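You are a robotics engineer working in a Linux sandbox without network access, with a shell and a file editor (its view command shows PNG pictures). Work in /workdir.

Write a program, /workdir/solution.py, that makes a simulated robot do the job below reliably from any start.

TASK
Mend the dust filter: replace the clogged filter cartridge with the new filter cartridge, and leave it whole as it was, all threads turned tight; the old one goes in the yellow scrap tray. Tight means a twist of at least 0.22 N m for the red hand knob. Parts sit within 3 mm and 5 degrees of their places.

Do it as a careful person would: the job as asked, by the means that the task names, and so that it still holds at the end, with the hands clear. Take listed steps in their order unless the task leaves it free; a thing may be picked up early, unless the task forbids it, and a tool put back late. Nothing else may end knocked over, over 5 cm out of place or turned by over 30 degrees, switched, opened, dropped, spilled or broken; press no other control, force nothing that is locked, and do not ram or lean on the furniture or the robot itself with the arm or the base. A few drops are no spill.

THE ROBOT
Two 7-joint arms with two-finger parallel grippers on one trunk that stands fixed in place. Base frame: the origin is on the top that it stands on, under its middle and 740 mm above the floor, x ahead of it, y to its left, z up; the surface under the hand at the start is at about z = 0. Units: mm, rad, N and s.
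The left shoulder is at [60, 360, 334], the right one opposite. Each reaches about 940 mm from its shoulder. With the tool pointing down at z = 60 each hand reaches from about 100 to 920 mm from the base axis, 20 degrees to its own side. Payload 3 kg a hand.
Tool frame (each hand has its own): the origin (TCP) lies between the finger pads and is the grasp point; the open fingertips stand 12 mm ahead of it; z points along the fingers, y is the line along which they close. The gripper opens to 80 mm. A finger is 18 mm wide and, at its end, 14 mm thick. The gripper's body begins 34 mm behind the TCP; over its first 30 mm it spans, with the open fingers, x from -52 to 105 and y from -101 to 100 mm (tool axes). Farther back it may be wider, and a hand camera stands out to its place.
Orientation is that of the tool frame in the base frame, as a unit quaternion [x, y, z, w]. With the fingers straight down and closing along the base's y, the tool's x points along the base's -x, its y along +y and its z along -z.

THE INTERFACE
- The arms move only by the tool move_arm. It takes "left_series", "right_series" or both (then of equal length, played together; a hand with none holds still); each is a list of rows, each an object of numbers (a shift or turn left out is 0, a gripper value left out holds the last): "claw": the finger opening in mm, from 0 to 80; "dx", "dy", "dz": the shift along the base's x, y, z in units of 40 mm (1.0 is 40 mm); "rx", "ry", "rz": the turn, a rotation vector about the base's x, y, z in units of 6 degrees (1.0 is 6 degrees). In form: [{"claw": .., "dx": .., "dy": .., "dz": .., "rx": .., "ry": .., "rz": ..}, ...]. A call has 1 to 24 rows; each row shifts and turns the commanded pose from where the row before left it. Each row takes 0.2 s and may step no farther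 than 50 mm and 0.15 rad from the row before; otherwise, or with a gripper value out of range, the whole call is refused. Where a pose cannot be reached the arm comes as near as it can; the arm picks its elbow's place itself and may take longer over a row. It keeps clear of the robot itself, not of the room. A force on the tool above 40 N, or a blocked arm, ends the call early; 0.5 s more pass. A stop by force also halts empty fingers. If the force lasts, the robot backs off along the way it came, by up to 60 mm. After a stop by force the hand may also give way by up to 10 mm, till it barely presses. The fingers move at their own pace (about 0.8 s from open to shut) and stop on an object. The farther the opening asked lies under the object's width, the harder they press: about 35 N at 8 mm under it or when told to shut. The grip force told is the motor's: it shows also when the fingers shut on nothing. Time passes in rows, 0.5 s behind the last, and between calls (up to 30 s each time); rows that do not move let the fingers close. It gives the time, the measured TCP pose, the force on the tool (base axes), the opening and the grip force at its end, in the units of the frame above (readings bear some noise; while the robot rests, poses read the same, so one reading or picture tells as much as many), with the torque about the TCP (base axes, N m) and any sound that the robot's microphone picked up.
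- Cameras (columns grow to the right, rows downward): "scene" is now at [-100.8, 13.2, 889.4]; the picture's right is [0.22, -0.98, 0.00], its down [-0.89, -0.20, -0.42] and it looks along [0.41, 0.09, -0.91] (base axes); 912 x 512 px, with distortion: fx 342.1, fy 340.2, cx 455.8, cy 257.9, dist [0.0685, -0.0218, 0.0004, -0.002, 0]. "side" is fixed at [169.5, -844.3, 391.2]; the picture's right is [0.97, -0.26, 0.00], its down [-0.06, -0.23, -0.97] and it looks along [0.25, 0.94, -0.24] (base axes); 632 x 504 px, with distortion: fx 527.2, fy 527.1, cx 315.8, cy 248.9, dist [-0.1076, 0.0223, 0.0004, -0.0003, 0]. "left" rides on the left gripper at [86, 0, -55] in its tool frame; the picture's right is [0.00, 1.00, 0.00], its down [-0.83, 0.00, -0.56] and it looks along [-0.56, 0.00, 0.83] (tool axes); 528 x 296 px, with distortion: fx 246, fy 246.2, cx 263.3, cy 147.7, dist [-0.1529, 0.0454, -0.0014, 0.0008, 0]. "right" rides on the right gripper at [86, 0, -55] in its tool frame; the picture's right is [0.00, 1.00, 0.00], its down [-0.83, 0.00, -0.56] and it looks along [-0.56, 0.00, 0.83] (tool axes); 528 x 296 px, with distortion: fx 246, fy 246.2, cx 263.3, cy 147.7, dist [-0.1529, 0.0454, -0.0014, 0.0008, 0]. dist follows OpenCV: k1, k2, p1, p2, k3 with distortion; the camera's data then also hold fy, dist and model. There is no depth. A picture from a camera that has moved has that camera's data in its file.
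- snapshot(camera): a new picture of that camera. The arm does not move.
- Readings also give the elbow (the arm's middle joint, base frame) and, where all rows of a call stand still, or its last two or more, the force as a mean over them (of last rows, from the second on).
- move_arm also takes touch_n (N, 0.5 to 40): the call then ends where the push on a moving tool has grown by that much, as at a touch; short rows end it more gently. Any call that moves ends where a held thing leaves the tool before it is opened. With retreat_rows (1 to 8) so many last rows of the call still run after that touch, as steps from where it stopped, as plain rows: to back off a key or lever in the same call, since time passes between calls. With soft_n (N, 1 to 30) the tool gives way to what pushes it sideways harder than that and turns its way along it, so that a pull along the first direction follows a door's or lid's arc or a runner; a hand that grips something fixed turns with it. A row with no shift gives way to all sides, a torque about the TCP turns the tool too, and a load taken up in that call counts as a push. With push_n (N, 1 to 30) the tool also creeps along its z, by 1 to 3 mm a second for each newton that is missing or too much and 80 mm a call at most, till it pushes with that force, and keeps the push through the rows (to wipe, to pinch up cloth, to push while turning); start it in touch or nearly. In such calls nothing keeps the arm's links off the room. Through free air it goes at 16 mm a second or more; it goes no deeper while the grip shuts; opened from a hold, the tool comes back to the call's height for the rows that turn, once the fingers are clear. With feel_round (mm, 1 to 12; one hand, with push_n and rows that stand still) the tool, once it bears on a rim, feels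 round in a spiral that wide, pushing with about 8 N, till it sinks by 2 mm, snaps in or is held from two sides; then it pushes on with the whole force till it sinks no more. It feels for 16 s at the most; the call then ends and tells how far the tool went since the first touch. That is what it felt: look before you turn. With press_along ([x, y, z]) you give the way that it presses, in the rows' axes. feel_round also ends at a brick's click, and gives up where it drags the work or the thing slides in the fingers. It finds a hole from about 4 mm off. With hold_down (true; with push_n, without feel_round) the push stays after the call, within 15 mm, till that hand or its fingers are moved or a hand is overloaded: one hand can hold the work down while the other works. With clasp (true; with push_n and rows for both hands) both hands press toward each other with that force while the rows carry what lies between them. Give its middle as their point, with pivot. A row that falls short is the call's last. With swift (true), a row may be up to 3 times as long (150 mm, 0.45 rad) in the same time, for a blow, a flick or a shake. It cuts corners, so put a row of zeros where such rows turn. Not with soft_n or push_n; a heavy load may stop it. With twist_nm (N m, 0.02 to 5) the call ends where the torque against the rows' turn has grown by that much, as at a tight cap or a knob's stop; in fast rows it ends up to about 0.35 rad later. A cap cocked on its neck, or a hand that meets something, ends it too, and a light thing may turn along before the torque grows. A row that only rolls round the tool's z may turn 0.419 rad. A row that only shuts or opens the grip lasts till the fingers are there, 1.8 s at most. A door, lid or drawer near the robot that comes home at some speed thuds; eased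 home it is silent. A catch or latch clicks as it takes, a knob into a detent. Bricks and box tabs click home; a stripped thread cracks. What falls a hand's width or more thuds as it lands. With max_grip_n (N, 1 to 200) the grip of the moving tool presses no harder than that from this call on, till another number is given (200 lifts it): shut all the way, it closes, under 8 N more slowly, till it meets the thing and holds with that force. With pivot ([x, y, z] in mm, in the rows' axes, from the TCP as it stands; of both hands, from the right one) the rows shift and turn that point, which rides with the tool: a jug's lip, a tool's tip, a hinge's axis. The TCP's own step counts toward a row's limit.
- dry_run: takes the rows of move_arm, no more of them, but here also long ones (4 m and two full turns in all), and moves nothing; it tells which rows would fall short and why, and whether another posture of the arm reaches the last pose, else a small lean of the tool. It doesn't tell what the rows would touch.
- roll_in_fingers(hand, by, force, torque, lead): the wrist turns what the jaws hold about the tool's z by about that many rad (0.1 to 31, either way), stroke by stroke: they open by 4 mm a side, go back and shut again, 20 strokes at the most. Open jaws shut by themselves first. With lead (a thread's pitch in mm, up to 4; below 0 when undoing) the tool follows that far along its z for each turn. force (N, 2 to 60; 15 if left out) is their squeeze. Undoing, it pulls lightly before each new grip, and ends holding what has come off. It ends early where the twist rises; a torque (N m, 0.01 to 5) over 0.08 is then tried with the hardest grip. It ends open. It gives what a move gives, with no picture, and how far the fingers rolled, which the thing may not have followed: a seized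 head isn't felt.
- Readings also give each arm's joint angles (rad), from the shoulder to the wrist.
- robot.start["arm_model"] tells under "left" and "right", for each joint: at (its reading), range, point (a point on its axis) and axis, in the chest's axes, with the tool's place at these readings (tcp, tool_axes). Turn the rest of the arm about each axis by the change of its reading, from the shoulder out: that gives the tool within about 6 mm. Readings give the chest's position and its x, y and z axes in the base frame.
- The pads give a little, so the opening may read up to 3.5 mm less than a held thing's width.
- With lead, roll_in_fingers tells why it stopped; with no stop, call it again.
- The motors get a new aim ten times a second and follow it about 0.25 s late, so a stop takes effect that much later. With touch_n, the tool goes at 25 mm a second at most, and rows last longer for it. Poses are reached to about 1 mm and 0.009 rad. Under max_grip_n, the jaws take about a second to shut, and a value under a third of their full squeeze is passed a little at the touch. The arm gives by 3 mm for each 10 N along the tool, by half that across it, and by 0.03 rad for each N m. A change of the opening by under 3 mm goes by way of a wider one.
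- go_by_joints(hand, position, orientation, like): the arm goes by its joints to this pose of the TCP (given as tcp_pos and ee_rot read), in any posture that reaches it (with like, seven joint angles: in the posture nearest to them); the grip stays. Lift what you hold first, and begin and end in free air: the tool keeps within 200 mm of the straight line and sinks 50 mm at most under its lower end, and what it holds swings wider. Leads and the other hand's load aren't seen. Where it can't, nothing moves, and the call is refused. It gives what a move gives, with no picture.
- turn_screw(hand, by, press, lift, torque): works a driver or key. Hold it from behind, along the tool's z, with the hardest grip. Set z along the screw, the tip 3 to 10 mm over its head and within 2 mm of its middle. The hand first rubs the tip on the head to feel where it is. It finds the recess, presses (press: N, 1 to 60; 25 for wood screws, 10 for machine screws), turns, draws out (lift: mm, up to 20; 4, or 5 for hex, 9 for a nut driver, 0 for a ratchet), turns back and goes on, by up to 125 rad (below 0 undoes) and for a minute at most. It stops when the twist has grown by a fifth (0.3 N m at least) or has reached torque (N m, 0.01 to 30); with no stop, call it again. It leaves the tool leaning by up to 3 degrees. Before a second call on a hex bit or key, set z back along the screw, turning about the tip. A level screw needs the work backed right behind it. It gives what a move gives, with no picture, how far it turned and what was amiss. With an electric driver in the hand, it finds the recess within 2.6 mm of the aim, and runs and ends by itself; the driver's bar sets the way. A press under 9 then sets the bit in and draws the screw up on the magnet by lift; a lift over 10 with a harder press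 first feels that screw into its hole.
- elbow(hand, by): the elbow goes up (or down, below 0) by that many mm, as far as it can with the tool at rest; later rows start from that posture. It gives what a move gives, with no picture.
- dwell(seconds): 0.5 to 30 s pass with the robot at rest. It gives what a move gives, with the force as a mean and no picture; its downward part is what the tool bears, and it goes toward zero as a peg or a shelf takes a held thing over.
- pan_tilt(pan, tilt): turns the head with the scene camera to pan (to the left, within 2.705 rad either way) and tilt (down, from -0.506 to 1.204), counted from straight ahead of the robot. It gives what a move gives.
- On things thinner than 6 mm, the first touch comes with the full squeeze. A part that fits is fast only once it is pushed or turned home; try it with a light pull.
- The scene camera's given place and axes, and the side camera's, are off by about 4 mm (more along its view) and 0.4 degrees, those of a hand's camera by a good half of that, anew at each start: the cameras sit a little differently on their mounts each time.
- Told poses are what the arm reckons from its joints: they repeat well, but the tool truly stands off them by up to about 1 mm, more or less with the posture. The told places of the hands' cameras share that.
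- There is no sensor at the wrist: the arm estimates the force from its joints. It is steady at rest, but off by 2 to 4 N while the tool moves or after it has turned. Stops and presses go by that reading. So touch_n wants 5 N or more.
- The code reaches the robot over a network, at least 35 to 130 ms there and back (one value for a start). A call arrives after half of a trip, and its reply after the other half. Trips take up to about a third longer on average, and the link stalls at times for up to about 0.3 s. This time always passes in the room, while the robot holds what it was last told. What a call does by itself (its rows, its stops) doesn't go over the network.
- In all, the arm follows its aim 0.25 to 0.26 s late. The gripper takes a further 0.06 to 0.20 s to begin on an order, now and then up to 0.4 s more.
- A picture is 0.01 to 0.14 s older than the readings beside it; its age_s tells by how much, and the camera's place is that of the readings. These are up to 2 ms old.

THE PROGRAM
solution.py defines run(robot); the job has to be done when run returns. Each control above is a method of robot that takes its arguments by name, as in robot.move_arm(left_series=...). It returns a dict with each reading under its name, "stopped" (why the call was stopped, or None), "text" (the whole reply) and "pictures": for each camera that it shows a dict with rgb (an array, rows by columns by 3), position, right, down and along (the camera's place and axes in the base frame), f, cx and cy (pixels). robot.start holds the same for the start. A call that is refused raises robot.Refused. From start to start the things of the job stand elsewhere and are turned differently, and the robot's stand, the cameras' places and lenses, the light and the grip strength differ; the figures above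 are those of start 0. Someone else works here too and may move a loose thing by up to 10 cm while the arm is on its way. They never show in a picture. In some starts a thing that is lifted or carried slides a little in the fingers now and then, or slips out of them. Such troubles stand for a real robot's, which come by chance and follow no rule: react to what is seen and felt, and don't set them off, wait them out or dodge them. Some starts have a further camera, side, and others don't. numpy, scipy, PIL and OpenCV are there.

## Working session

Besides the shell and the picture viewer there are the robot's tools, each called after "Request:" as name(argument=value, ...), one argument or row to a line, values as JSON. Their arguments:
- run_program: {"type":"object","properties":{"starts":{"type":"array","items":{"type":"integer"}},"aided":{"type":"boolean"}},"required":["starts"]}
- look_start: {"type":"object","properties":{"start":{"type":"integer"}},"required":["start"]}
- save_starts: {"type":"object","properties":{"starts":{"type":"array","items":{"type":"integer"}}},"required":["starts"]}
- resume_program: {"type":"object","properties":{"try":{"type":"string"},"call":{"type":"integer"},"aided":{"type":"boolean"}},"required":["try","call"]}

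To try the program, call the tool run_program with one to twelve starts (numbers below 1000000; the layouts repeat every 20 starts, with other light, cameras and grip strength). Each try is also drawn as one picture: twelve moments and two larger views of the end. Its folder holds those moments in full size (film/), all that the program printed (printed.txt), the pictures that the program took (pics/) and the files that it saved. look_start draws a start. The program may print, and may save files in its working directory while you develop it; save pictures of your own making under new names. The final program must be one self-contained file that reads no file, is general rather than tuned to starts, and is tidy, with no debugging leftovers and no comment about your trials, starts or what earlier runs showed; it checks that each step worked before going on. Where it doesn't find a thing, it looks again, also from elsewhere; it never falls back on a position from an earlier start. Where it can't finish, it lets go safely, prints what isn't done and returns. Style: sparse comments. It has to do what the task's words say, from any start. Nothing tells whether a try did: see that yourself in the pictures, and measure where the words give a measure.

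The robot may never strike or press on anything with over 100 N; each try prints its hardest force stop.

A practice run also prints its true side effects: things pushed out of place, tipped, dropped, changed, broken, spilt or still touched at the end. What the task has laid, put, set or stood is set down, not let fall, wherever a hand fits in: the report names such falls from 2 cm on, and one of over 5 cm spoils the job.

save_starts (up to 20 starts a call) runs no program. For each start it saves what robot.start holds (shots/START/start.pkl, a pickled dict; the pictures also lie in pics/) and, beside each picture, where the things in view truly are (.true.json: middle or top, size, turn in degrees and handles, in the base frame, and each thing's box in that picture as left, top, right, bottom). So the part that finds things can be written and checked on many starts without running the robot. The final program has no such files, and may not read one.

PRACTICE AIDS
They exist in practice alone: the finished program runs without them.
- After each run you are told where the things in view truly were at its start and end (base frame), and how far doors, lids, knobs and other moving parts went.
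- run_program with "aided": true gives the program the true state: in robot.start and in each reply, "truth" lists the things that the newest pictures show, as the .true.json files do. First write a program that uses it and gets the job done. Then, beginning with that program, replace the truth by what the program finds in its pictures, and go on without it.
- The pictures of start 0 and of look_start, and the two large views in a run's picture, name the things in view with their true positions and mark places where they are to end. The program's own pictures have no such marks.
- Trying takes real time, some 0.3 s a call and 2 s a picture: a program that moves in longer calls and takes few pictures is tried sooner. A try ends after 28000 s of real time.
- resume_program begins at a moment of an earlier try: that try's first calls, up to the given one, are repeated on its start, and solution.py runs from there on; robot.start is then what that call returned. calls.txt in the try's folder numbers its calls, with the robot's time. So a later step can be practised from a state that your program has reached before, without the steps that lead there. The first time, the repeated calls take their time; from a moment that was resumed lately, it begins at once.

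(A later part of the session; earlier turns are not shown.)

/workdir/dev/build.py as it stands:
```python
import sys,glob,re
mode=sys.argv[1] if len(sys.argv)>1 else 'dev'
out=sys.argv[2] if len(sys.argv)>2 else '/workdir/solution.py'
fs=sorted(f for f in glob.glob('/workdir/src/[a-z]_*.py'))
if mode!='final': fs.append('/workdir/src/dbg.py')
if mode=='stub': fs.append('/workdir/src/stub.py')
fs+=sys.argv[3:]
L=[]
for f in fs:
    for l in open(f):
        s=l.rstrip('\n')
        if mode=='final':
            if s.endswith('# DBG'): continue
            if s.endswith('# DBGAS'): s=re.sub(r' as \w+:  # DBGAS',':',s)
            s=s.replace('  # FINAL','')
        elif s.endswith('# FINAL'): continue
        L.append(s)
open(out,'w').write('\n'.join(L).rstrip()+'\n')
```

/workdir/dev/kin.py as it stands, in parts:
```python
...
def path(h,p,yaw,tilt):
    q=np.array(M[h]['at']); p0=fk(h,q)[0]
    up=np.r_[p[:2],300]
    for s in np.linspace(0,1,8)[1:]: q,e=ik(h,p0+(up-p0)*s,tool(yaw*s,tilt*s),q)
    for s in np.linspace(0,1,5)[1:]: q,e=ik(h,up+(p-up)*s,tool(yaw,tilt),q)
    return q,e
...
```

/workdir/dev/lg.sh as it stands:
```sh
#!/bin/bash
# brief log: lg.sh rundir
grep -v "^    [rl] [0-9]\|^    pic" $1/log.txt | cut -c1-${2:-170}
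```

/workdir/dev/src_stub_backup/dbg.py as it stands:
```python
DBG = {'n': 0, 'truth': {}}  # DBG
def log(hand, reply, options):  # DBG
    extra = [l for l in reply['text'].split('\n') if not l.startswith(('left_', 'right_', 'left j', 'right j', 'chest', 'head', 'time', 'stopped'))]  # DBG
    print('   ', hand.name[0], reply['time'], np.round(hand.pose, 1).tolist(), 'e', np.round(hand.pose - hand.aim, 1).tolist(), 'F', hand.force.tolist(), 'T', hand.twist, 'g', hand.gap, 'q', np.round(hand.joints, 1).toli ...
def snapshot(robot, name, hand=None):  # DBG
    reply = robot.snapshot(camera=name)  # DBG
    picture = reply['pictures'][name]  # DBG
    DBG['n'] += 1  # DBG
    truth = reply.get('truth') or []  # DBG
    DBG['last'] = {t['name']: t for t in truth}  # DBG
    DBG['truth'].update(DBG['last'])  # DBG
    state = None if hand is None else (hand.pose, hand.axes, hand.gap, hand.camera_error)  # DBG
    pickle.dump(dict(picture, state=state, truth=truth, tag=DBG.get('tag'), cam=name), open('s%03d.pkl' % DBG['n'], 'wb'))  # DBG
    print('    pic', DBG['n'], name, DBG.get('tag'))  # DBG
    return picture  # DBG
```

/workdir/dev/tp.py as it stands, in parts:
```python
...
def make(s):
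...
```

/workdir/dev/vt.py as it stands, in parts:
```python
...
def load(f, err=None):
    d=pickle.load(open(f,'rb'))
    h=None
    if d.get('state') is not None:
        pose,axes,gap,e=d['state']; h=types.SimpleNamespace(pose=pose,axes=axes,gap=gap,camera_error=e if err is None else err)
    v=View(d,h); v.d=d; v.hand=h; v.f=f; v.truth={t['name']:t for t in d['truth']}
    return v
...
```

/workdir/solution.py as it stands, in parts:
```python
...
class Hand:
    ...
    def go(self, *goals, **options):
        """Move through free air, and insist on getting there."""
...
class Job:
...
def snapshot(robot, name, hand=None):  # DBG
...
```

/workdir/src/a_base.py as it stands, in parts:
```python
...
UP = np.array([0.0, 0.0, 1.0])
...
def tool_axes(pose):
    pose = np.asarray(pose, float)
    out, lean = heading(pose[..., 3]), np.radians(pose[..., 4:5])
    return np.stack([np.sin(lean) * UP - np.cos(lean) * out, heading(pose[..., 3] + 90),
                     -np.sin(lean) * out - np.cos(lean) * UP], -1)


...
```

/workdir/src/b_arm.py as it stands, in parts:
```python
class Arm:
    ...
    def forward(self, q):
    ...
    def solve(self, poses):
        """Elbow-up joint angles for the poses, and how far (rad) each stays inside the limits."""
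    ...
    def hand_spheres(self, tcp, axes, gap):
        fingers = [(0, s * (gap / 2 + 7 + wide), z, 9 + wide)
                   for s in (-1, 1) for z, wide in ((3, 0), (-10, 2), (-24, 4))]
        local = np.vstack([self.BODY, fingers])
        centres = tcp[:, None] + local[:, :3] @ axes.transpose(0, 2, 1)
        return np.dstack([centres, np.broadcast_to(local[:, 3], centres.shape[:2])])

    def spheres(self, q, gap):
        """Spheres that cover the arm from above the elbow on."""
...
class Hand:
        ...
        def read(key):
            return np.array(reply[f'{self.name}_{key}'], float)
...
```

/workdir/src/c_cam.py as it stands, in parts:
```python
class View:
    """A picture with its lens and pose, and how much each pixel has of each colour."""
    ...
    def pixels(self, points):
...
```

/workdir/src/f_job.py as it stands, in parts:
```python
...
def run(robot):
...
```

View /workdir/runs/024_start5/film.png

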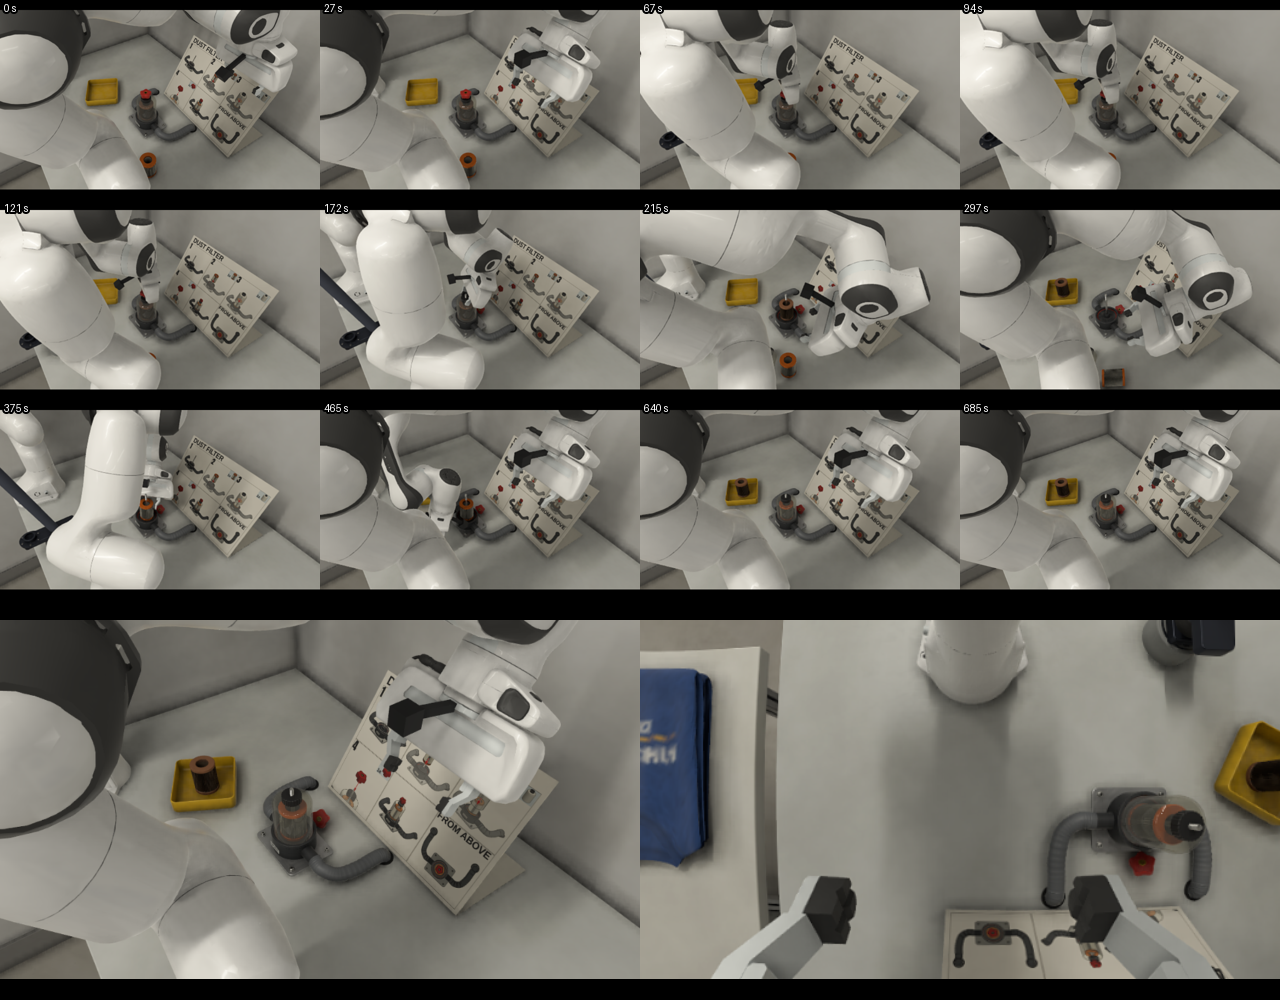

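```bash
cd /workdir; grep -B4 "RETRY the fingers met something on the way to the knob" runs/024_start5/log.txt | cut -c1-250; echo; echo START 8; dev/lg.sh runs/024_start8 150 | grep -v "pinpoint\|askew\|stroke\|  knob \|calib\|  plan\|sighted" | sed -n '7,200p' | cut -c1-125; grep -n "40 N\|above 40\|force limit" runs/024_start8/log.txt | cut -c1-330 | head
```

```text
  pinpoint knob [404.9, -71.9, 16.0] slant 44 spin -98 fit 0.84 ERR [-1.1, -1.9, -0.5] tilt 49 dspin 10
    r 603.9 [402.7, -73.3, 72.8, 233.9, -16.0] e [0.0, 0.2, -0.1, -0.3, 0.0] F [2.5, 0.2, -1.4] T 0.08 g 63.0 q [0.8, 0.3, -0.1, 2.4, -0.0, 0.7, -3.3]   
    r 605.5 [402.8, -73.9, 57.8, 233.9, -16.1] e [0.1, -0.4, 38.9, -0.3, -0.1] F [-0.3, 0.1, 1.5] T -0.12 g 63.0 q [0.8, 0.4, -0.1, 2.4, -0.0, 0.7, -3.3] {'touch_n': 10} stopped in row 2 (right hand): the force on the tool changed by as much as was a
    r 606.5 [402.9, -73.7, 57.6, 233.9, -16.1] e [0.2, -0.2, 38.7, -0.3, -0.1] F [-0.3, 1.3, 1.4] T -0.01 g 63.0 q [0.8, 0.4, -0.1, 2.4, -0.0, 0.7, -3.3] {'touch_n': 10} stopped in row 1 (right hand): the force on the tool changed by as much as was a
RETRY the fingers met something on the way to the knob 606.5 550.2
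--
  pinpoint knob [402.8, -72.8, 16.0] slant 44 spin -99 fit 0.85 ERR [-3.2, -2.8, -0.5] tilt 49 dspin 9
    l 647.9 [400.8, -73.7, 72.6, -126.3, -15.7] e [0.3, 0.7, -0.3, 0.0, 0.3] F [1.0, 0.5, 3.4] T 0.02 g 63.0 q [0.6, 0.5, 0.3, 2.2, 0.4, 0.4, -1.7]   
    l 649.4 [401.0, -73.4, 57.8, -126.4, -15.8] e [0.5, 1.0, 38.9, -0.0, 0.2] F [-0.2, -1.6, 0.8] T -0.02 g 63.0 q [0.6, 0.5, 0.3, 2.2, 0.4, 0.4, -1.7] {'touch_n': 10} stopped in row 2 (left hand): the force on the tool changed by as much as was aske
    l 650.5 [401.0, -73.5, 57.8, -126.4, -15.8] e [0.5, 0.9, 38.9, -0.0, 0.2] F [1.1, 1.2, -0.9] T -0.02 g 63.0 q [0.6, 0.5, 0.3, 2.2, 0.4, 0.4, -1.7] {'touch_n': 10} stopped in row 1 (left hand): the force on the tool changed by as much as was asked
RETRY the fingers met something on the way to the knob 641.2 650.5

START 8
STEP take the knob off 31.8
  parking knob 0.95 [186.0, 71.0, 16.0, 154.0, 0.0]
INJECT drop knob [313.  74. 204. 198.   0.]
RETRY the knob slipped out of the fingers (injected) 123.7 24.1
  stance knob [329.5, -114.3, 12.0] slant 179 spin -170 fit 0.84 ERR [0.5, 0.7, 0.0] tilt 180 dspin 0
STEP take the bowl off 149.1
  loose bowl 1.0 ('right', [326.0, 111.0, 148.0, -54.0, 30.0], 108, 30)
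  loose bowl 1.0 ('right', [326.0, 111.0, 148.0, -54.0, 30.0], 108, 30)
  locate bowl [327.9, 112.1, 94.0] slant 0 spin 4 fit 0.50 ERR [0.9, -0.9, 0.0] tilt 0 dspin 22
  parking bowl 1.27 [166.0, 111.0, 108.0, -23.0, 30.0]
INJECT drop bowl [167. 112. 295. -23. -15.]
RETRY the bowl slipped out of the fingers (injected) 175.5 140.6
  stance bowl [66.0, 152.5, 54.0] slant 180 spin -143 fit 0.34 ERR [1.0, -1.5, 0.0] tilt 180 dspin 21
STEP put the clogged cartridge in the tray 202.4
  locate clogged cartridge [325.2, 111.1, 77.5] slant 0 spin 0 fit 0.87 ERR [-1.8, -0.9, 0.0] tilt 0 dspin 18
  down clogged cartridge -0.4
  locate clogged cartridge [335.8, 420.3, 41.5] slant 0 spin -5 fit 0.75 ERR [-1.2, -0.7, 0.0] tilt 0 dspin 16
  tray [332.2, 423.2, 17.5] slant 0 spin 22 fit 0.64 ERR [3.2, 5.2, 0.0] tilt 0 dspin 18
STEP fit the new cartridge 236.8
  locate new cartridge [189.5, -194.5, 37.5] slant 0 spin 45 fit 0.84 ERR [-0.5, -0.5, 0.0] tilt 0 dspin 13
  load new cartridge [188.8, -195.3, 33.3] slant 0 spin 45 fit 0.84 ERR [-1.2, -1.3, -4.2] tilt 0 dspin 13 [-2.8  0.1  3.3]
INJECT drop new cartridge [309.  56. 251.  34.  16.]
RETRY the new cartridge slipped out of the fingers (injected) 262.9 241.6
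  stance new cartridge [160.5, -94.7, 28.0] slant 89 spin -98 fit 0.60 ERR [-1.5, -0.7, -0.0] tilt 90 dspin 17
  loose new cartridge 0.12 ('left', [164.0, -68.0, 32.0, -80.0, 0.0], 11, 75)
  loose new cartridge 0.12 ('left', [164.0, -68.0, 32.0, -80.0, 0.0], 11, 75)
  locate new cartridge [160.8, -94.1, 28.0] slant 89 spin -97 fit 0.65 ERR [-1.2, -0.1, -0.0] tilt 90 dspin 18
  parking new cartridge 1.09 [166.0, -69.0, 70.0, 4.0, 75.0]
  down new cartridge 1.9
  stance new cartridge [171.6, -76.4, 37.5] slant 0 spin -3 fit 0.62 ERR [-2.4, -0.4, 0.0] tilt 0 dspin 6
  locate new cartridge [171.2, -75.7, 37.5] slant 0 spin 27 fit 0.65 ERR [-2.8, 0.3, 0.0] tilt 0 dspin -34
  load new cartridge [170.9, -75.3, 31.2] slant 0 spin 27 fit 0.83 ERR [-3.1, 0.7, -6.3] tilt 0 dspin -34 [-4.9  0.4  4. ]
  load new cartridge [324.9, 111.2, 217.8] slant 0 spin 20 fit 0.83 ERR [-2.1, -0.8, -6.7] tilt 0 dspin -34 [-4.9  0.1  4.1]
  seat new cartridge 0.2
  seated new cartridge [324.7, 111.0, 77.5] slant 0 spin 0 fit 0.83 ERR [-2.3, 0.0, 0.0] tilt 0 dspin 17
STEP put the bowl back 359.1
  loose bowl -0.68 ('right', [97.0, 175.0, 101.0, 126.0, -35.0], 7, 55)
  loose bowl -0.68 ('right', [97.0, 175.0, 101.0, 126.0, -35.0], 7, 55)
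  locate bowl [64.7, 152.7, 54.0] slant 180 spin -127 fit 0.41 ERR [-0.3, -1.3, 0.0] tilt 180 dspin -34
  loose bowl -0.66 ('right', [96.0, 174.0, 101.0, 125.0, -35.0], 7, 55)
  locate bowl [64.3, 152.9, 54.0] slant 180 spin -116 fit 0.41 ERR [-0.7, -1.1, 0.0] tilt 180 dspin -23
  parking bowl 0.74 [126.0, 111.0, 46.0, -28.0, 55.0]
  down bowl -4.4
  stance bowl [108.9, 183.8, 34.5] slant 89 spin 61 fit 0.43 ERR [-3.1, 0.8, -5.5] tilt 90 dspin 0
RETRY the bowl does not stand upright yet 404.4 417.2
  stance bowl [112.4, 182.4, 40.0] slant 90 spin 139 fit 0.47 ERR [0.4, -0.6, 0.0] tilt 90 dspin 6
  loose bowl -0.34 ('right', [135.0, 126.0, 44.0, -29.0, 46.0], 7, 46)
  loose bowl -0.34 ('right', [135.0, 126.0, 44.0, -29.0, 46.0], 7, 46)
  locate bowl [111.7, 182.7, 40.0] slant 90 spin 139 fit 0.51 ERR [-0.3, -0.3, 0.0] tilt 90 dspin 6
RETRY the fingers met something on the way to the bowl 463.1 434.6
RETRY there is no clear way for the left hand 477.5 487.0
  stance bowl [98.6, 162.2, 40.0] slant 90 spin 139 fit 0.44 ERR [-1.4, -0.8, 0.0] tilt 90 dspin 6
  loose bowl -0.45 ('left', [122.0, 106.0, 44.0, -28.0, 62.0], 7, 60)
  loose bowl -0.45 ('left', [122.0, 106.0, 44.0, -28.0, 62.0], 7, 60)
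  locate bowl [97.4, 162.7, 40.0] slant 90 spin 139 fit 0.46 ERR [-2.6, -0.3, 0.0] tilt 90 dspin 6
  parking bowl 1.03 [146.0, 91.0, 45.0, -32.0, 60.0]
  down bowl -1.8
  stance bowl [134.5, 147.4, 37.9] slant 92 spin -33 fit 0.47 ERR [-0.5, 0.4, -1.1] tilt 90 dspin -18
RETRY the bowl does not stand upright yet 553.8 539.4
  stance bowl [135.3, 146.7, 40.0] slant 90 spin 135 fit 0.47 ERR [0.3, -0.3, 1.0] tilt 90 dspin 6
  loose bowl -0.57 ('left', [154.0, 89.0, 44.0, -33.0, 46.0], 7, 46)
  loose bowl -0.57 ('left', [154.0, 89.0, 44.0, -33.0, 46.0], 7, 46)
  locate bowl [133.0, 147.1, 40.0] slant 90 spin 135 fit 0.45 ERR [-2.0, 0.1, 1.0] tilt 90 dspin 6
RETRY the fingers met something on the way to the bowl 591.5 602.8
  stance bowl [132.3, 144.8, 40.0] slant 90 spin 135 fit 0.48 ERR [0.3, -0.2, 0.0] tilt 90 dspin 6
  loose bowl -inf None
  drag bowl right 0.43 [129. 142.  91. 136. -16.] [20. 17.  0.  0.  0.]
RETRY no hand could take the bowl where it was 648.8 616.0
  stance bowl [154.9, 166.1, 40.0] slant 90 spin 135 fit 0.47 ERR [0.9, -0.9, 0.0] tilt 90 dspin 6
  loose bowl -0.84 ('right', [174.0, 109.0, 44.0, -33.0, 46.0], 7, 46)
  loose bowl -0.84 ('right', [174.0, 109.0, 44.0, -33.0, 46.0], 7, 46)
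  locate bowl [153.8, 166.8, 40.0] slant 90 spin 135 fit 0.51 ERR [-0.2, -0.2, 0.0] tilt 90 dspin 6
RETRY the fingers met something on the way to the bowl 690.9 663.2
  stance bowl [148.9, 157.5, 40.0] slant 90 spin 143 fit 0.48 ERR [0.9, -0.5, 0.0] tilt 90 dspin 14
  loose bowl -0.86 ('left', [167.0, 100.0, 44.0, -33.0, 46.0], 7, 46)
  loose bowl -0.86 ('left', [167.0, 100.0, 44.0, -33.0, 46.0], 7, 46)
  locate bowl [146.2, 158.6, 40.0] slant 90 spin 143 fit 0.47 ERR [-1.8, 0.6, 0.0] tilt 90 dspin 14
RETRY the fingers met something on the way to the bowl 727.0 738.2
  stance bowl [148.0, 157.3, 40.0] slant 90 spin 143 fit 0.46 ERR [1.0, -0.7, 0.5] tilt 90 dspin 14
  loose bowl -inf None
  drag bowl right 0.24 [146. 154.  91. 134. -16.] [13. 23.  0.  0.  0.]
RETRY no hand could take the bowl where it was 783.2 751.8
  stance bowl [169.3, 190.7, 40.0] slant 90 spin 135 fit 0.48 ERR [0.3, -1.3, -0.5] tilt 90 dspin -29
  loose bowl -inf None
  drag bowl left 0.21 [173. 192.  91. -56.  40.] [-24.  -9.   0.   0.   0.]
RETRY no hand could take the bowl where it was 820.3 832.5
  stance bowl [160.2, 183.5, 40.0] slant 90 spin 135 fit 0.48 ERR [0.2, -0.5, 0.0] tilt 90 dspin 6
  loose bowl -0.76 ('right', [179.0, 126.0, 44.0, -33.0, 46.0], 7, 46)
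  loose bowl -0.76 ('right', [179.0, 126.0, 44.0, -33.0, 46.0], 7, 46)
  locate bowl [159.4, 184.0, 40.0] slant 90 spin 135 fit 0.51 ERR [-0.6, -0.0, 0.0] tilt 90 dspin 6
RETRY the fingers met something on the way to the bowl 875.9 845.8
  stance bowl [161.7, 185.7, 40.0] slant 90 spin 143 fit 0.47 ERR [0.7, -1.3, 1.0] tilt 90 dspin 14
  loose bowl -0.88 ('left', [181.0, 128.0, 44.0, -33.0, 46.0], 7, 46)
  loose bowl -0.88 ('left', [181.0, 128.0, 44.0, -33.0, 46.0], 7, 46)
  locate bowl [158.5, 186.3, 40.0] slant 90 spin 143 fit 0.45 ERR [-2.5, -0.7, 1.0] tilt 90 dspin 14
RETRY the fingers met something on the way to the bowl 912.2 923.2
727:    l 921.0 [192.9, 119.7, 100.2, -32.7, 46.1] e [0.5, 0.6, 38.8, -0.0, 0.1] F [-1.0, 0.2, -1.0] T -0.12 g 62.0 q [0.8, 0.2, 0.1, 2.6, 0.3, 1.2, 0.1] {'touch_n': 10} stopped in row 2 (left hand): the force on the tool passed its limit at 40 N (the readings 
728:    l 922.1 [192.9, 119.2, 95.5, -32.6, 44.9] e [0.5, 0.1, 34.1, 0.1, -1.1] F [-0.5, -0.1, 1.4] T 0.03 g 62.0 q [0.9, 0.2, 0.1, 2.6, 0.3, 1.1, 0.2] {'touch_n': 10} stopped in row 1 (left hand): the force on the tool passed its limit at 40 N (the readings 
```

```bash
cd /workdir; cat dev/tp.py | head -50; cat > dev/hm.py <<'E'
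import sys,pickle,numpy as np,cv2
sys.path.insert(0,'dev')
import subprocess; subprocess.run('python3 dev/build.py final /tmp/m.py',shell=True)
ns={}; exec(open('/tmp/m.py').read(),ns)
out=[]
for s,cam in ((0,'side'),(0,'scene')):
    st=pickle.load(open(f'shots/{s}/start.pkl','rb'))
    pic=st['pictures'][cam]; v=ns['View'](pic); k=3
    im=cv2.resize(np.ascontiguousarray(pic['rgb'][...,::-1]),None,fx=k,fy=k,interpolation=cv2.INTER_CUBIC)
    for name in ('right','left'):
        a=ns['Arm'](name,st); q=np.array(st[f'{name}_joint angles'])
        if s==0 and cam=='side': print(name,np.round(a.points).tolist(),np.round(a.axes,2).tolist(),a.home)
        for c in a.spheres(q,80)[0]:
            p=v.pixels(c[:3]); d=(c[:3]-v.origin)@v.frame[2]
            if d>0: cv2.circle(im,tuple(np.int32((p+.5)*k)),int(k*c[3]*v.focal[0]/d),(0,200,0),1)
    out.append(im)
cv2.imwrite('v/a.png',out[0][:1000,600:]); cv2.imwrite('v/b.png',cv2.resize(out[1],None,fx=.5,fy=.5,interpolation=cv2.INTER_AREA))
E
python3 dev/hm.py
```

```text
"""offline planning helpers"""
import sys, glob, pickle, json, types, time
import numpy as np
src=''.join(open(f).read() for f in sorted(glob.glob('/workdir/src/[a-f]_*.py')))
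exec(compile(src,'src','exec'))
VERB=[False]
def note(*a):
    if VERB[0]: print(*a)
def describe(*a): return ''
DBG={}
def make(s):
    st=pickle.load(open(f'/workdir/shots/{s}/start.pkl','rb'))
    tr={}
    for f in glob.glob(f'/workdir/shots/{s}/pics/*.true.json'): tr.update({t['name']:t for t in json.load(open(f))['things']})
    job=Job(types.SimpleNamespace(start=st))
    b=job.bench
    job.set_unit(np.array(tr['filter bowl']['centre'],float))
    t=tr.get('leaflet')
    b.leaflet.place=b.leaflet.upright(np.array(t['centre'])*(1,1,0)-96.5*heading(t['yaw']+90.),t['yaw']+90.) if t else b.leaflet.upright(b.unit+(170,0,0))
    t=tr.get('tray') or tr['yellow scrap tray']
    b.tray.place=b.tray.upright(np.array(t.get('top',t.get('centre')),float)*(1,1,0),t['yaw'])
    job.new.place=job.new.upright(np.array(tr['new filter cartridge']['centre'],float)*(1,1,0))
    job.choose_turner()
    return job
right [[60.0, -360.0, 334.0], [60.0, -360.0, 334.0], [94.0, -353.0, 648.0], [173.0, -331.0, 639.0], [550.0, -223.0, 641.0], [550.0, -223.0, 641.0], [635.0, -198.0, 534.0]] [[0.0, 0.0, 1.0], [-0.2, 0.98, 0.0], [0.11, 0.02, 0.99], [-0.27, 0.96, 0.01], [0.94, 0.27, -0.2], [-0.28, 0.96, -0.0], [-0.0, -0.0, -1.0]] [ 0.20246  0.10891  0.07679  1.66871 -0.00855  1.36432  0.28135]
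left [[60.0, 360.0, 334.0], [60.0, 360.0, 334.0], [-6.0, 369.0, 643.0], [72.0, 350.0, 660.0], [454.0, 262.0, 628.0], [454.0, 262.0, 628.0], [540.0, 242.0, 521.0]] [[0.0, 0.0, -1.0], [0.13, 0.99, 0.0], [0.21, -0.03, -0.98], [0.23, 0.97, 0.02], [-0.93, 0.21, 0.29], [0.22, 0.98, -0.0], [0.0, 0.0, 1.0]] [ 0.12758 -0.21258  0.10332  2.07694  0.02304  1.27688  0.22218]
```

View /workdir/v/a.png

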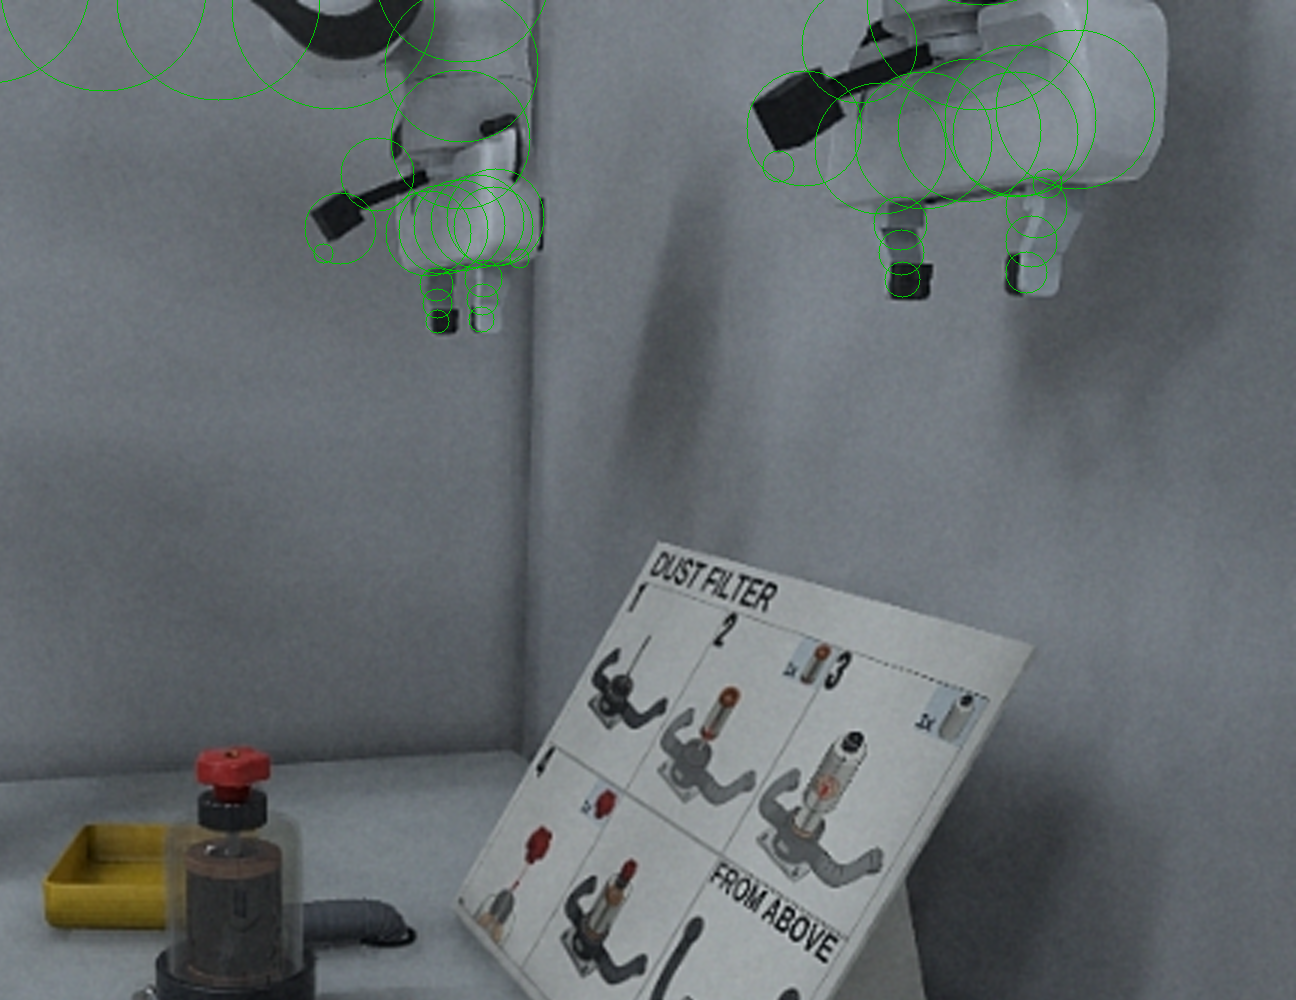

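View /workdir/v/b.png

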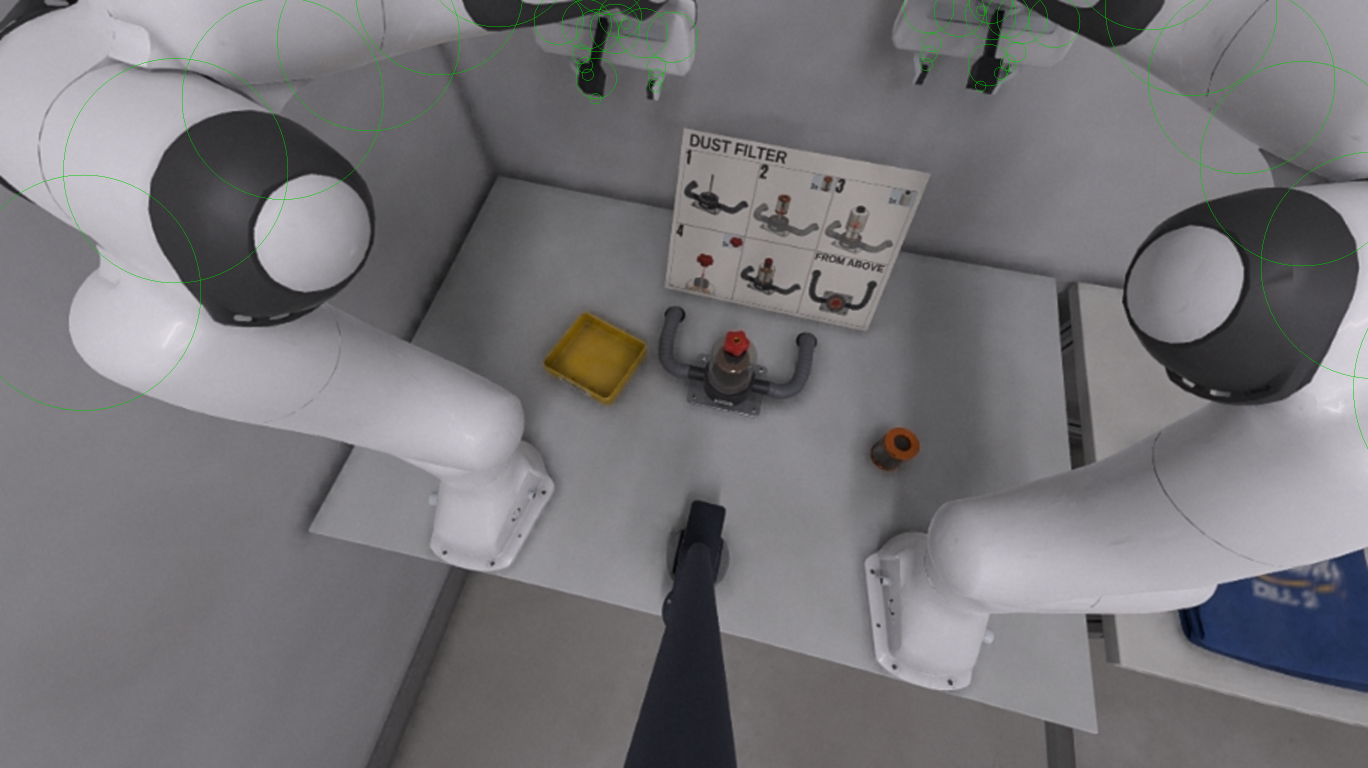

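```bash
cd /workdir; cat > /tmp/t.py <<'E'
import sys; sys.path.insert(0,'dev')
from tp import *
job=make(0); h=job.hands[0]; a=h.arm
q,_=a.solve(np.array([461.4,-38.8,36.8,111.0,45.8])); print(np.round(q,2))
tcp,axes,pts,ax=a.forward(q)
print(np.round(pts[0]),np.round(ax[0],2), np.round(axes[0],2))
for s in (-1,1): print(s, np.round(pts[0,5]+s*80*ax[0,5]))
E
python3 /tmp/t.py; ls runs/024_start0/film/
```

```text
[[ 0.88  0.65 -0.    1.99 -0.77  1.11 -0.49]]
[[  60. -360.  334.]
 [  60. -360.  334.]
 [ 183. -212.  585.]
 [ 225. -162.  535.]
 [ 389.   34.  237.]
 [ 389.   34.  237.]
 [ 436.   28.  107.]] [[ 0.    0.    1.  ]
 [-0.77  0.64  0.  ]
 [ 0.39  0.47  0.79]
 [-0.77  0.64 -0.  ]
 [ 0.31  0.37 -0.88]
 [-0.94 -0.01 -0.33]
 [ 0.26 -0.67 -0.7 ]] [[ 0.25 -0.93  0.26]
 [-0.65 -0.36 -0.67]
 [ 0.72  0.   -0.7 ]]
-1 [465.  35. 264.]
1 [314.  33. 210.]
00_0s.png
01_35s.png
02_75s.png
03_117s.png
04_167s.png
05_235s.png
06_295s.png
07_410s.png
08_564s.png
09_697s.png
10_817s.png
11_920s.png
```

```bash
cd /workdir; cat > dev/x_hand.py <<'E'
def run(robot):
    job = Job(robot); h = job.hands[0]
    h.go(np.array([400., -380, 400, 0, 0]))
    for yaw in (-15, 75, 165, -105):
        h.go(np.array([350., -520, 260, yaw, 0]))
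        p = snapshot(robot, 'side', h)
        pickle.dump((p, h.joints, h.pose), open(f'h{yaw}.pkl', 'wb'))
E
python3 dev/build.py dev solution.py dev/x_hand.py
```

```text
(no output)
```

Request:
run_program(
  starts=[0],
  aided=true,
)

```text
start 0: the program ran to its end; ended at 12 s after 9 calls; force stops 0; side effects: none; picture: runs/025_start0/film.png
truly, at the start (base frame, mm): new filter cartridge middle [254.0, -293.0, 38.0], turned -88.0 degrees; filter bowl middle [327.0, 12.0, 94.0], turned -90.0 degrees; red hand knob middle [327.0, 11.0, 160.0], turned -90.0 degrees; clogged filter cartridge middle [327.0, 12.0, 78.0], turned -90.0 degrees; tray top [316.0, 268.0, 4.0], turned -107.0 degrees; leaflet middle [608.0, -29.0, 133.0], turned -91.0 degrees
truly, at the end (base frame, mm): new filter cartridge middle [254.0, -293.0, 38.0], turned -88.0 degrees; filter bowl middle [327.0, 12.0, 94.0], turned -90.0 degrees; red hand knob middle [327.0, 11.0, 160.0], turned -90.0 degrees; clogged filter cartridge middle [327.0, 12.0, 78.0], turned -90.0 degrees; tray top [316.0, 268.0, 4.0], turned -107.0 degrees; leaflet middle [608.0, -29.0, 133.0], turned -91.0 degrees
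```

```bash
cd /workdir; cat > /tmp/t.py <<'E'
import sys; sys.path.insert(0,'dev')
from tp import *
job=make(0); a=job.hands[0].arm
ims=[]
for yaw in (-15,75,165,-105):
    pic,q,pose=pickle.load(open(f'runs/025_start0/h{yaw}.pkl','rb'))
    v=View(pic); k=2
    im=cv2.resize(np.ascontiguousarray(pic['rgb'][...,::-1]),None,fx=k,fy=k,interpolation=cv2.INTER_CUBIC)
    im=np.uint8(np.clip(im*1.4,0,255))
    ax=tool_axes(pose)
    for c in a.hand_spheres(pose[None,:3],ax[None],80)[0]:
        p=v.pixels(c[:3]); d=(c[:3]-v.origin)@v.frame[2]
        cv2.circle(im,tuple(np.int32((p+.5)*k)),int(k*c[3]*v.focal[0]/d),(0,200,0),1)
    c=np.int32(v.pixels(pose[:3]+80*UP)*k)
    im=cv2.copyMakeBorder(im,400,400,400,400,0); c+=400
    ims.append(im[c[1]-330:c[1]+330,c[0]-380:c[0]+380])
cv2.imwrite('v/a.png',cv2.resize(np.vstack([np.hstack(ims[:2]),np.hstack(ims[2:])]),None,fx=.8,fy=.8,interpolation=cv2.INTER_AREA))
E
python3 /tmp/t.py
```

```text
(no output)
```

View /workdir/v/a.png

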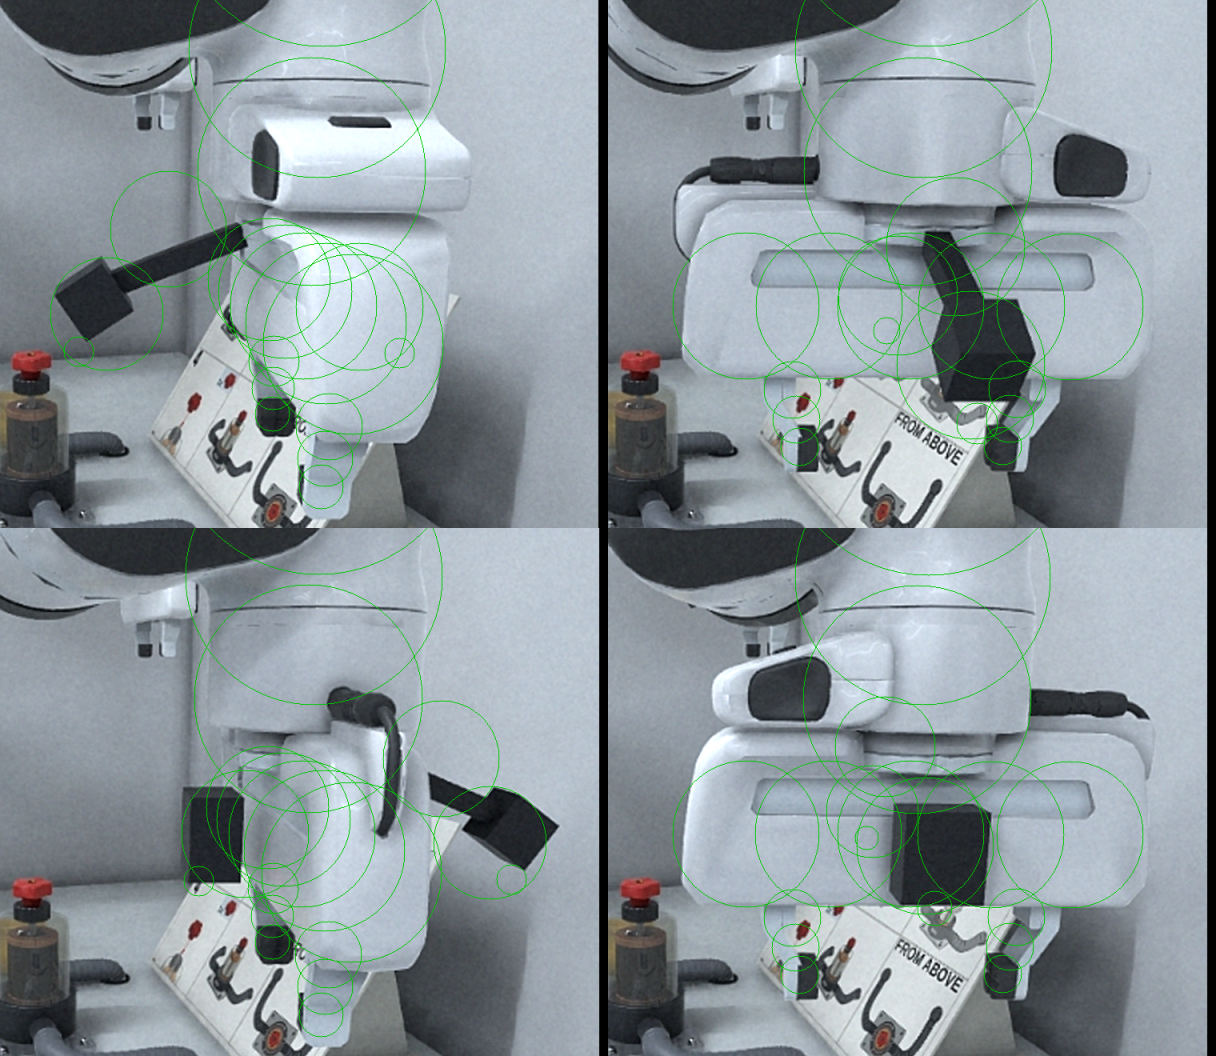

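```bash
cd /workdir; grep -B5 "RETRY there is no clear way for the [rl]" runs/024_start4/log.txt runs/024_start8/log.txt | cut -d- -f2- | cut -c1-200; dev/lg.sh runs/024_start4 150 | grep -A14 "INJECT drop new" | cut -c1-140
```

```text
    l 188.0 [330.1, 199.9, 399.8, 0.0, 34.1] e [0.1, -0.1, -0.2, 0.0, 0.1] F [0.7, 0.0, 0.9] T -0.01 g 80.0 q [0.4, -0.4, 0.0, 2.3, 0.2, 1.8, 0.4]   
    pic 17 left survey
  sighted bowl [80.5, -166.8, 40.0] slant 90 spin 65 fit 0.43 ERR [1.5, 0.2, -0.5] tilt 90 dspin -14
    l 191.3 [330.0, 380.0, 400.0, 0.1, 33.7] e [0.0, 0.0, 0.0, 0.0, 0.0] F [0.3, 0.1, 0.6] T 0.07 g 80.0 q [-0.1, -0.5, -0.0, 2.4, -0.0, 1.9, -0.1] {'swing': [0.0, -0.0, -0.0, 0.0, 0.0, -0.0, -0.0]}  
    l 192.3 [330.2, 380.0, 399.9, -0.1, 34.2] e [0.2, 0.0, -0.1, -0.1, 0.2] F [-0.2, 0.0, 1.0] T 0.01 g 80.0 q [-0.0, -0.5, 0.0, 2.4, -0.0, 1.9, -0.1]   
runs/024_start4/log.txt:RETRY there is no clear way for the right hand 185.4 192.3
-
    l 196.2 [329.8, 200.6, 400.4, -0.1, 34.0] e [-0.2, 0.6, 0.4, -0.1, -0.0] F [0.3, 0.5, 1.1] T -0.09 g 80.0 q [0.4, -0.4, 0.0, 2.3, 0.2, 1.8, 0.4]   
    pic 19 left survey
  sighted bowl [80.9, -166.4, 40.0] slant 90 spin 65 fit 0.44 ERR [1.9, 0.6, -0.5] tilt 90 dspin -14
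    l 199.5 [329.5, 380.9, 399.7, 0.1, 33.9] e [0.0, 0.0, 0.0, 0.0, 0.0] F [1.0, 0.8, 0.5] T 0.13 g 80.0 q [-0.0, -0.5, -0.0, 2.4, -0.0, 1.9, -0.1] {'swing': [0.0, -0.0, -0.0, 0.0, 0.0, -0.0, -0.0]}  
    l 200.5 [330.6, 379.3, 400.0, 0.0, 34.0] e [0.6, -0.7, 0.0, 0.0, -0.0] F [0.4, 0.0, 0.5] T -0.04 g 80.0 q [-0.0, -0.5, 0.0, 2.4, -0.0, 1.9, -0.0]   
runs/024_start4/log.txt:RETRY there is no clear way for the right hand 193.6 200.5
-
    l 481.8 [253.1, 192.8, 300.9, 11.6, 49.7] e [-0.6, 0.2, 0.9, 0.1, -0.3] F [2.2, -1.6, -0.6] T -0.46 g 79.8 q [0.3, -0.4, 0.0, 2.6, 0.4, 1.7, 0.4]   
    l 483.9 [177.3, 24.9, 300.2, -60.6, 49.9] e [0.0, 0.0, 0.0, 0.0, 0.0] F [-1.7, 3.4, 1.0] T 0.33 g 79.8 q [1.0, 0.0, 0.1, 2.1, 0.1, 1.8, 0.1] {'swing': [-0.1, 0.0, 0.1, 0.0, -0.0, -0.0, 0.0]}  
    l 485.7 [177.9, 26.2, 170.3, -60.4, 50.0] e [0.3, 0.7, -0.8, 0.0, 0.0] F [-3.5, 3.8, 1.9] T 0.24 g 79.8 q [1.1, 0.2, 0.1, 2.2, 0.1, 1.5, 0.1]   
    pic 52 left inspect bowl
    l 487.0 [177.5, 26.2, 300.1, -60.5, 49.7] e [-0.1, 0.7, 0.1, -0.0, -0.3] F [-1.8, 3.7, 2.8] T 0.26 g 79.8 q [1.1, 0.0, 0.1, 2.1, 0.1, 1.8, 0.1]   
runs/024_start8/log.txt:RETRY there is no clear way for the left hand 477.5 487.0
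INJECT drop new cartridge [282. -47. 251.  20.   7.]
RETRY the new cartridge slipped out of the fingers (injected) 324.7 302.9
  sighted new cartridge [192.8, -618.7, 28.0] slant 89 spin 175 fit 0.49 ERR [1.8, 10.3, 10.5] tilt 90 dspin -22
  stance new cartridge [191.7, -629.7, 28.0] slant 89 spin 178 fit 0.33 ERR [0.7, -0.7, 10.5] tilt 90 dspin -19
  askew new cartridge [191.4, -629.4, 18.3] slant 90 spin 89 fit 0.73 ERR [0.4, -0.4, 0.8] tilt 90 dspin 35
  loose new cartridge 0.5 ('right', [218.0, -630.0, 32.0, -1.0, 46.0], 11, -44)
  loose new cartridge 0.5 ('right', [218.0, -630.0, 32.0, -1.0, 46.0], 11, -44)
  locate new cartridge [194.0, -628.6, 28.0] slant 89 spin 178 fit 0.53 ERR [3.0, 0.4, 10.5] tilt 90 dspin -19
RETRY the new cartridge is not as it was left 362.3 337.4
  sighted new cartridge [192.1, -618.2, 28.0] slant 89 spin 174 fit 0.47 ERR [1.1, 10.8, 10.5] tilt 90 dspin -23
  stance new cartridge [192.0, -629.1, 28.0] slant 89 spin -1 fit 0.33 ERR [1.0, -0.1, 10.5] tilt 90 dspin 16
  askew new cartridge [191.8, -629.5, 18.5] slant 89 spin 89 fit 0.73 ERR [0.8, -0.5, 1.0] tilt 90 dspin 35
  loose new cartridge 0.51 ('right', [218.0, -630.0, 32.0, -1.0, 46.0], 64, -44)
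  loose new cartridge 0.51 ('right', [218.0, -630.0, 32.0, -1.0, 46.0], 64, -44)
  locate new cartridge [193.2, -627.8, 28.0] slant 89 spin -1 fit 0.51 ERR [2.2, 1.2, 10.5] tilt 90 dspin 16
```

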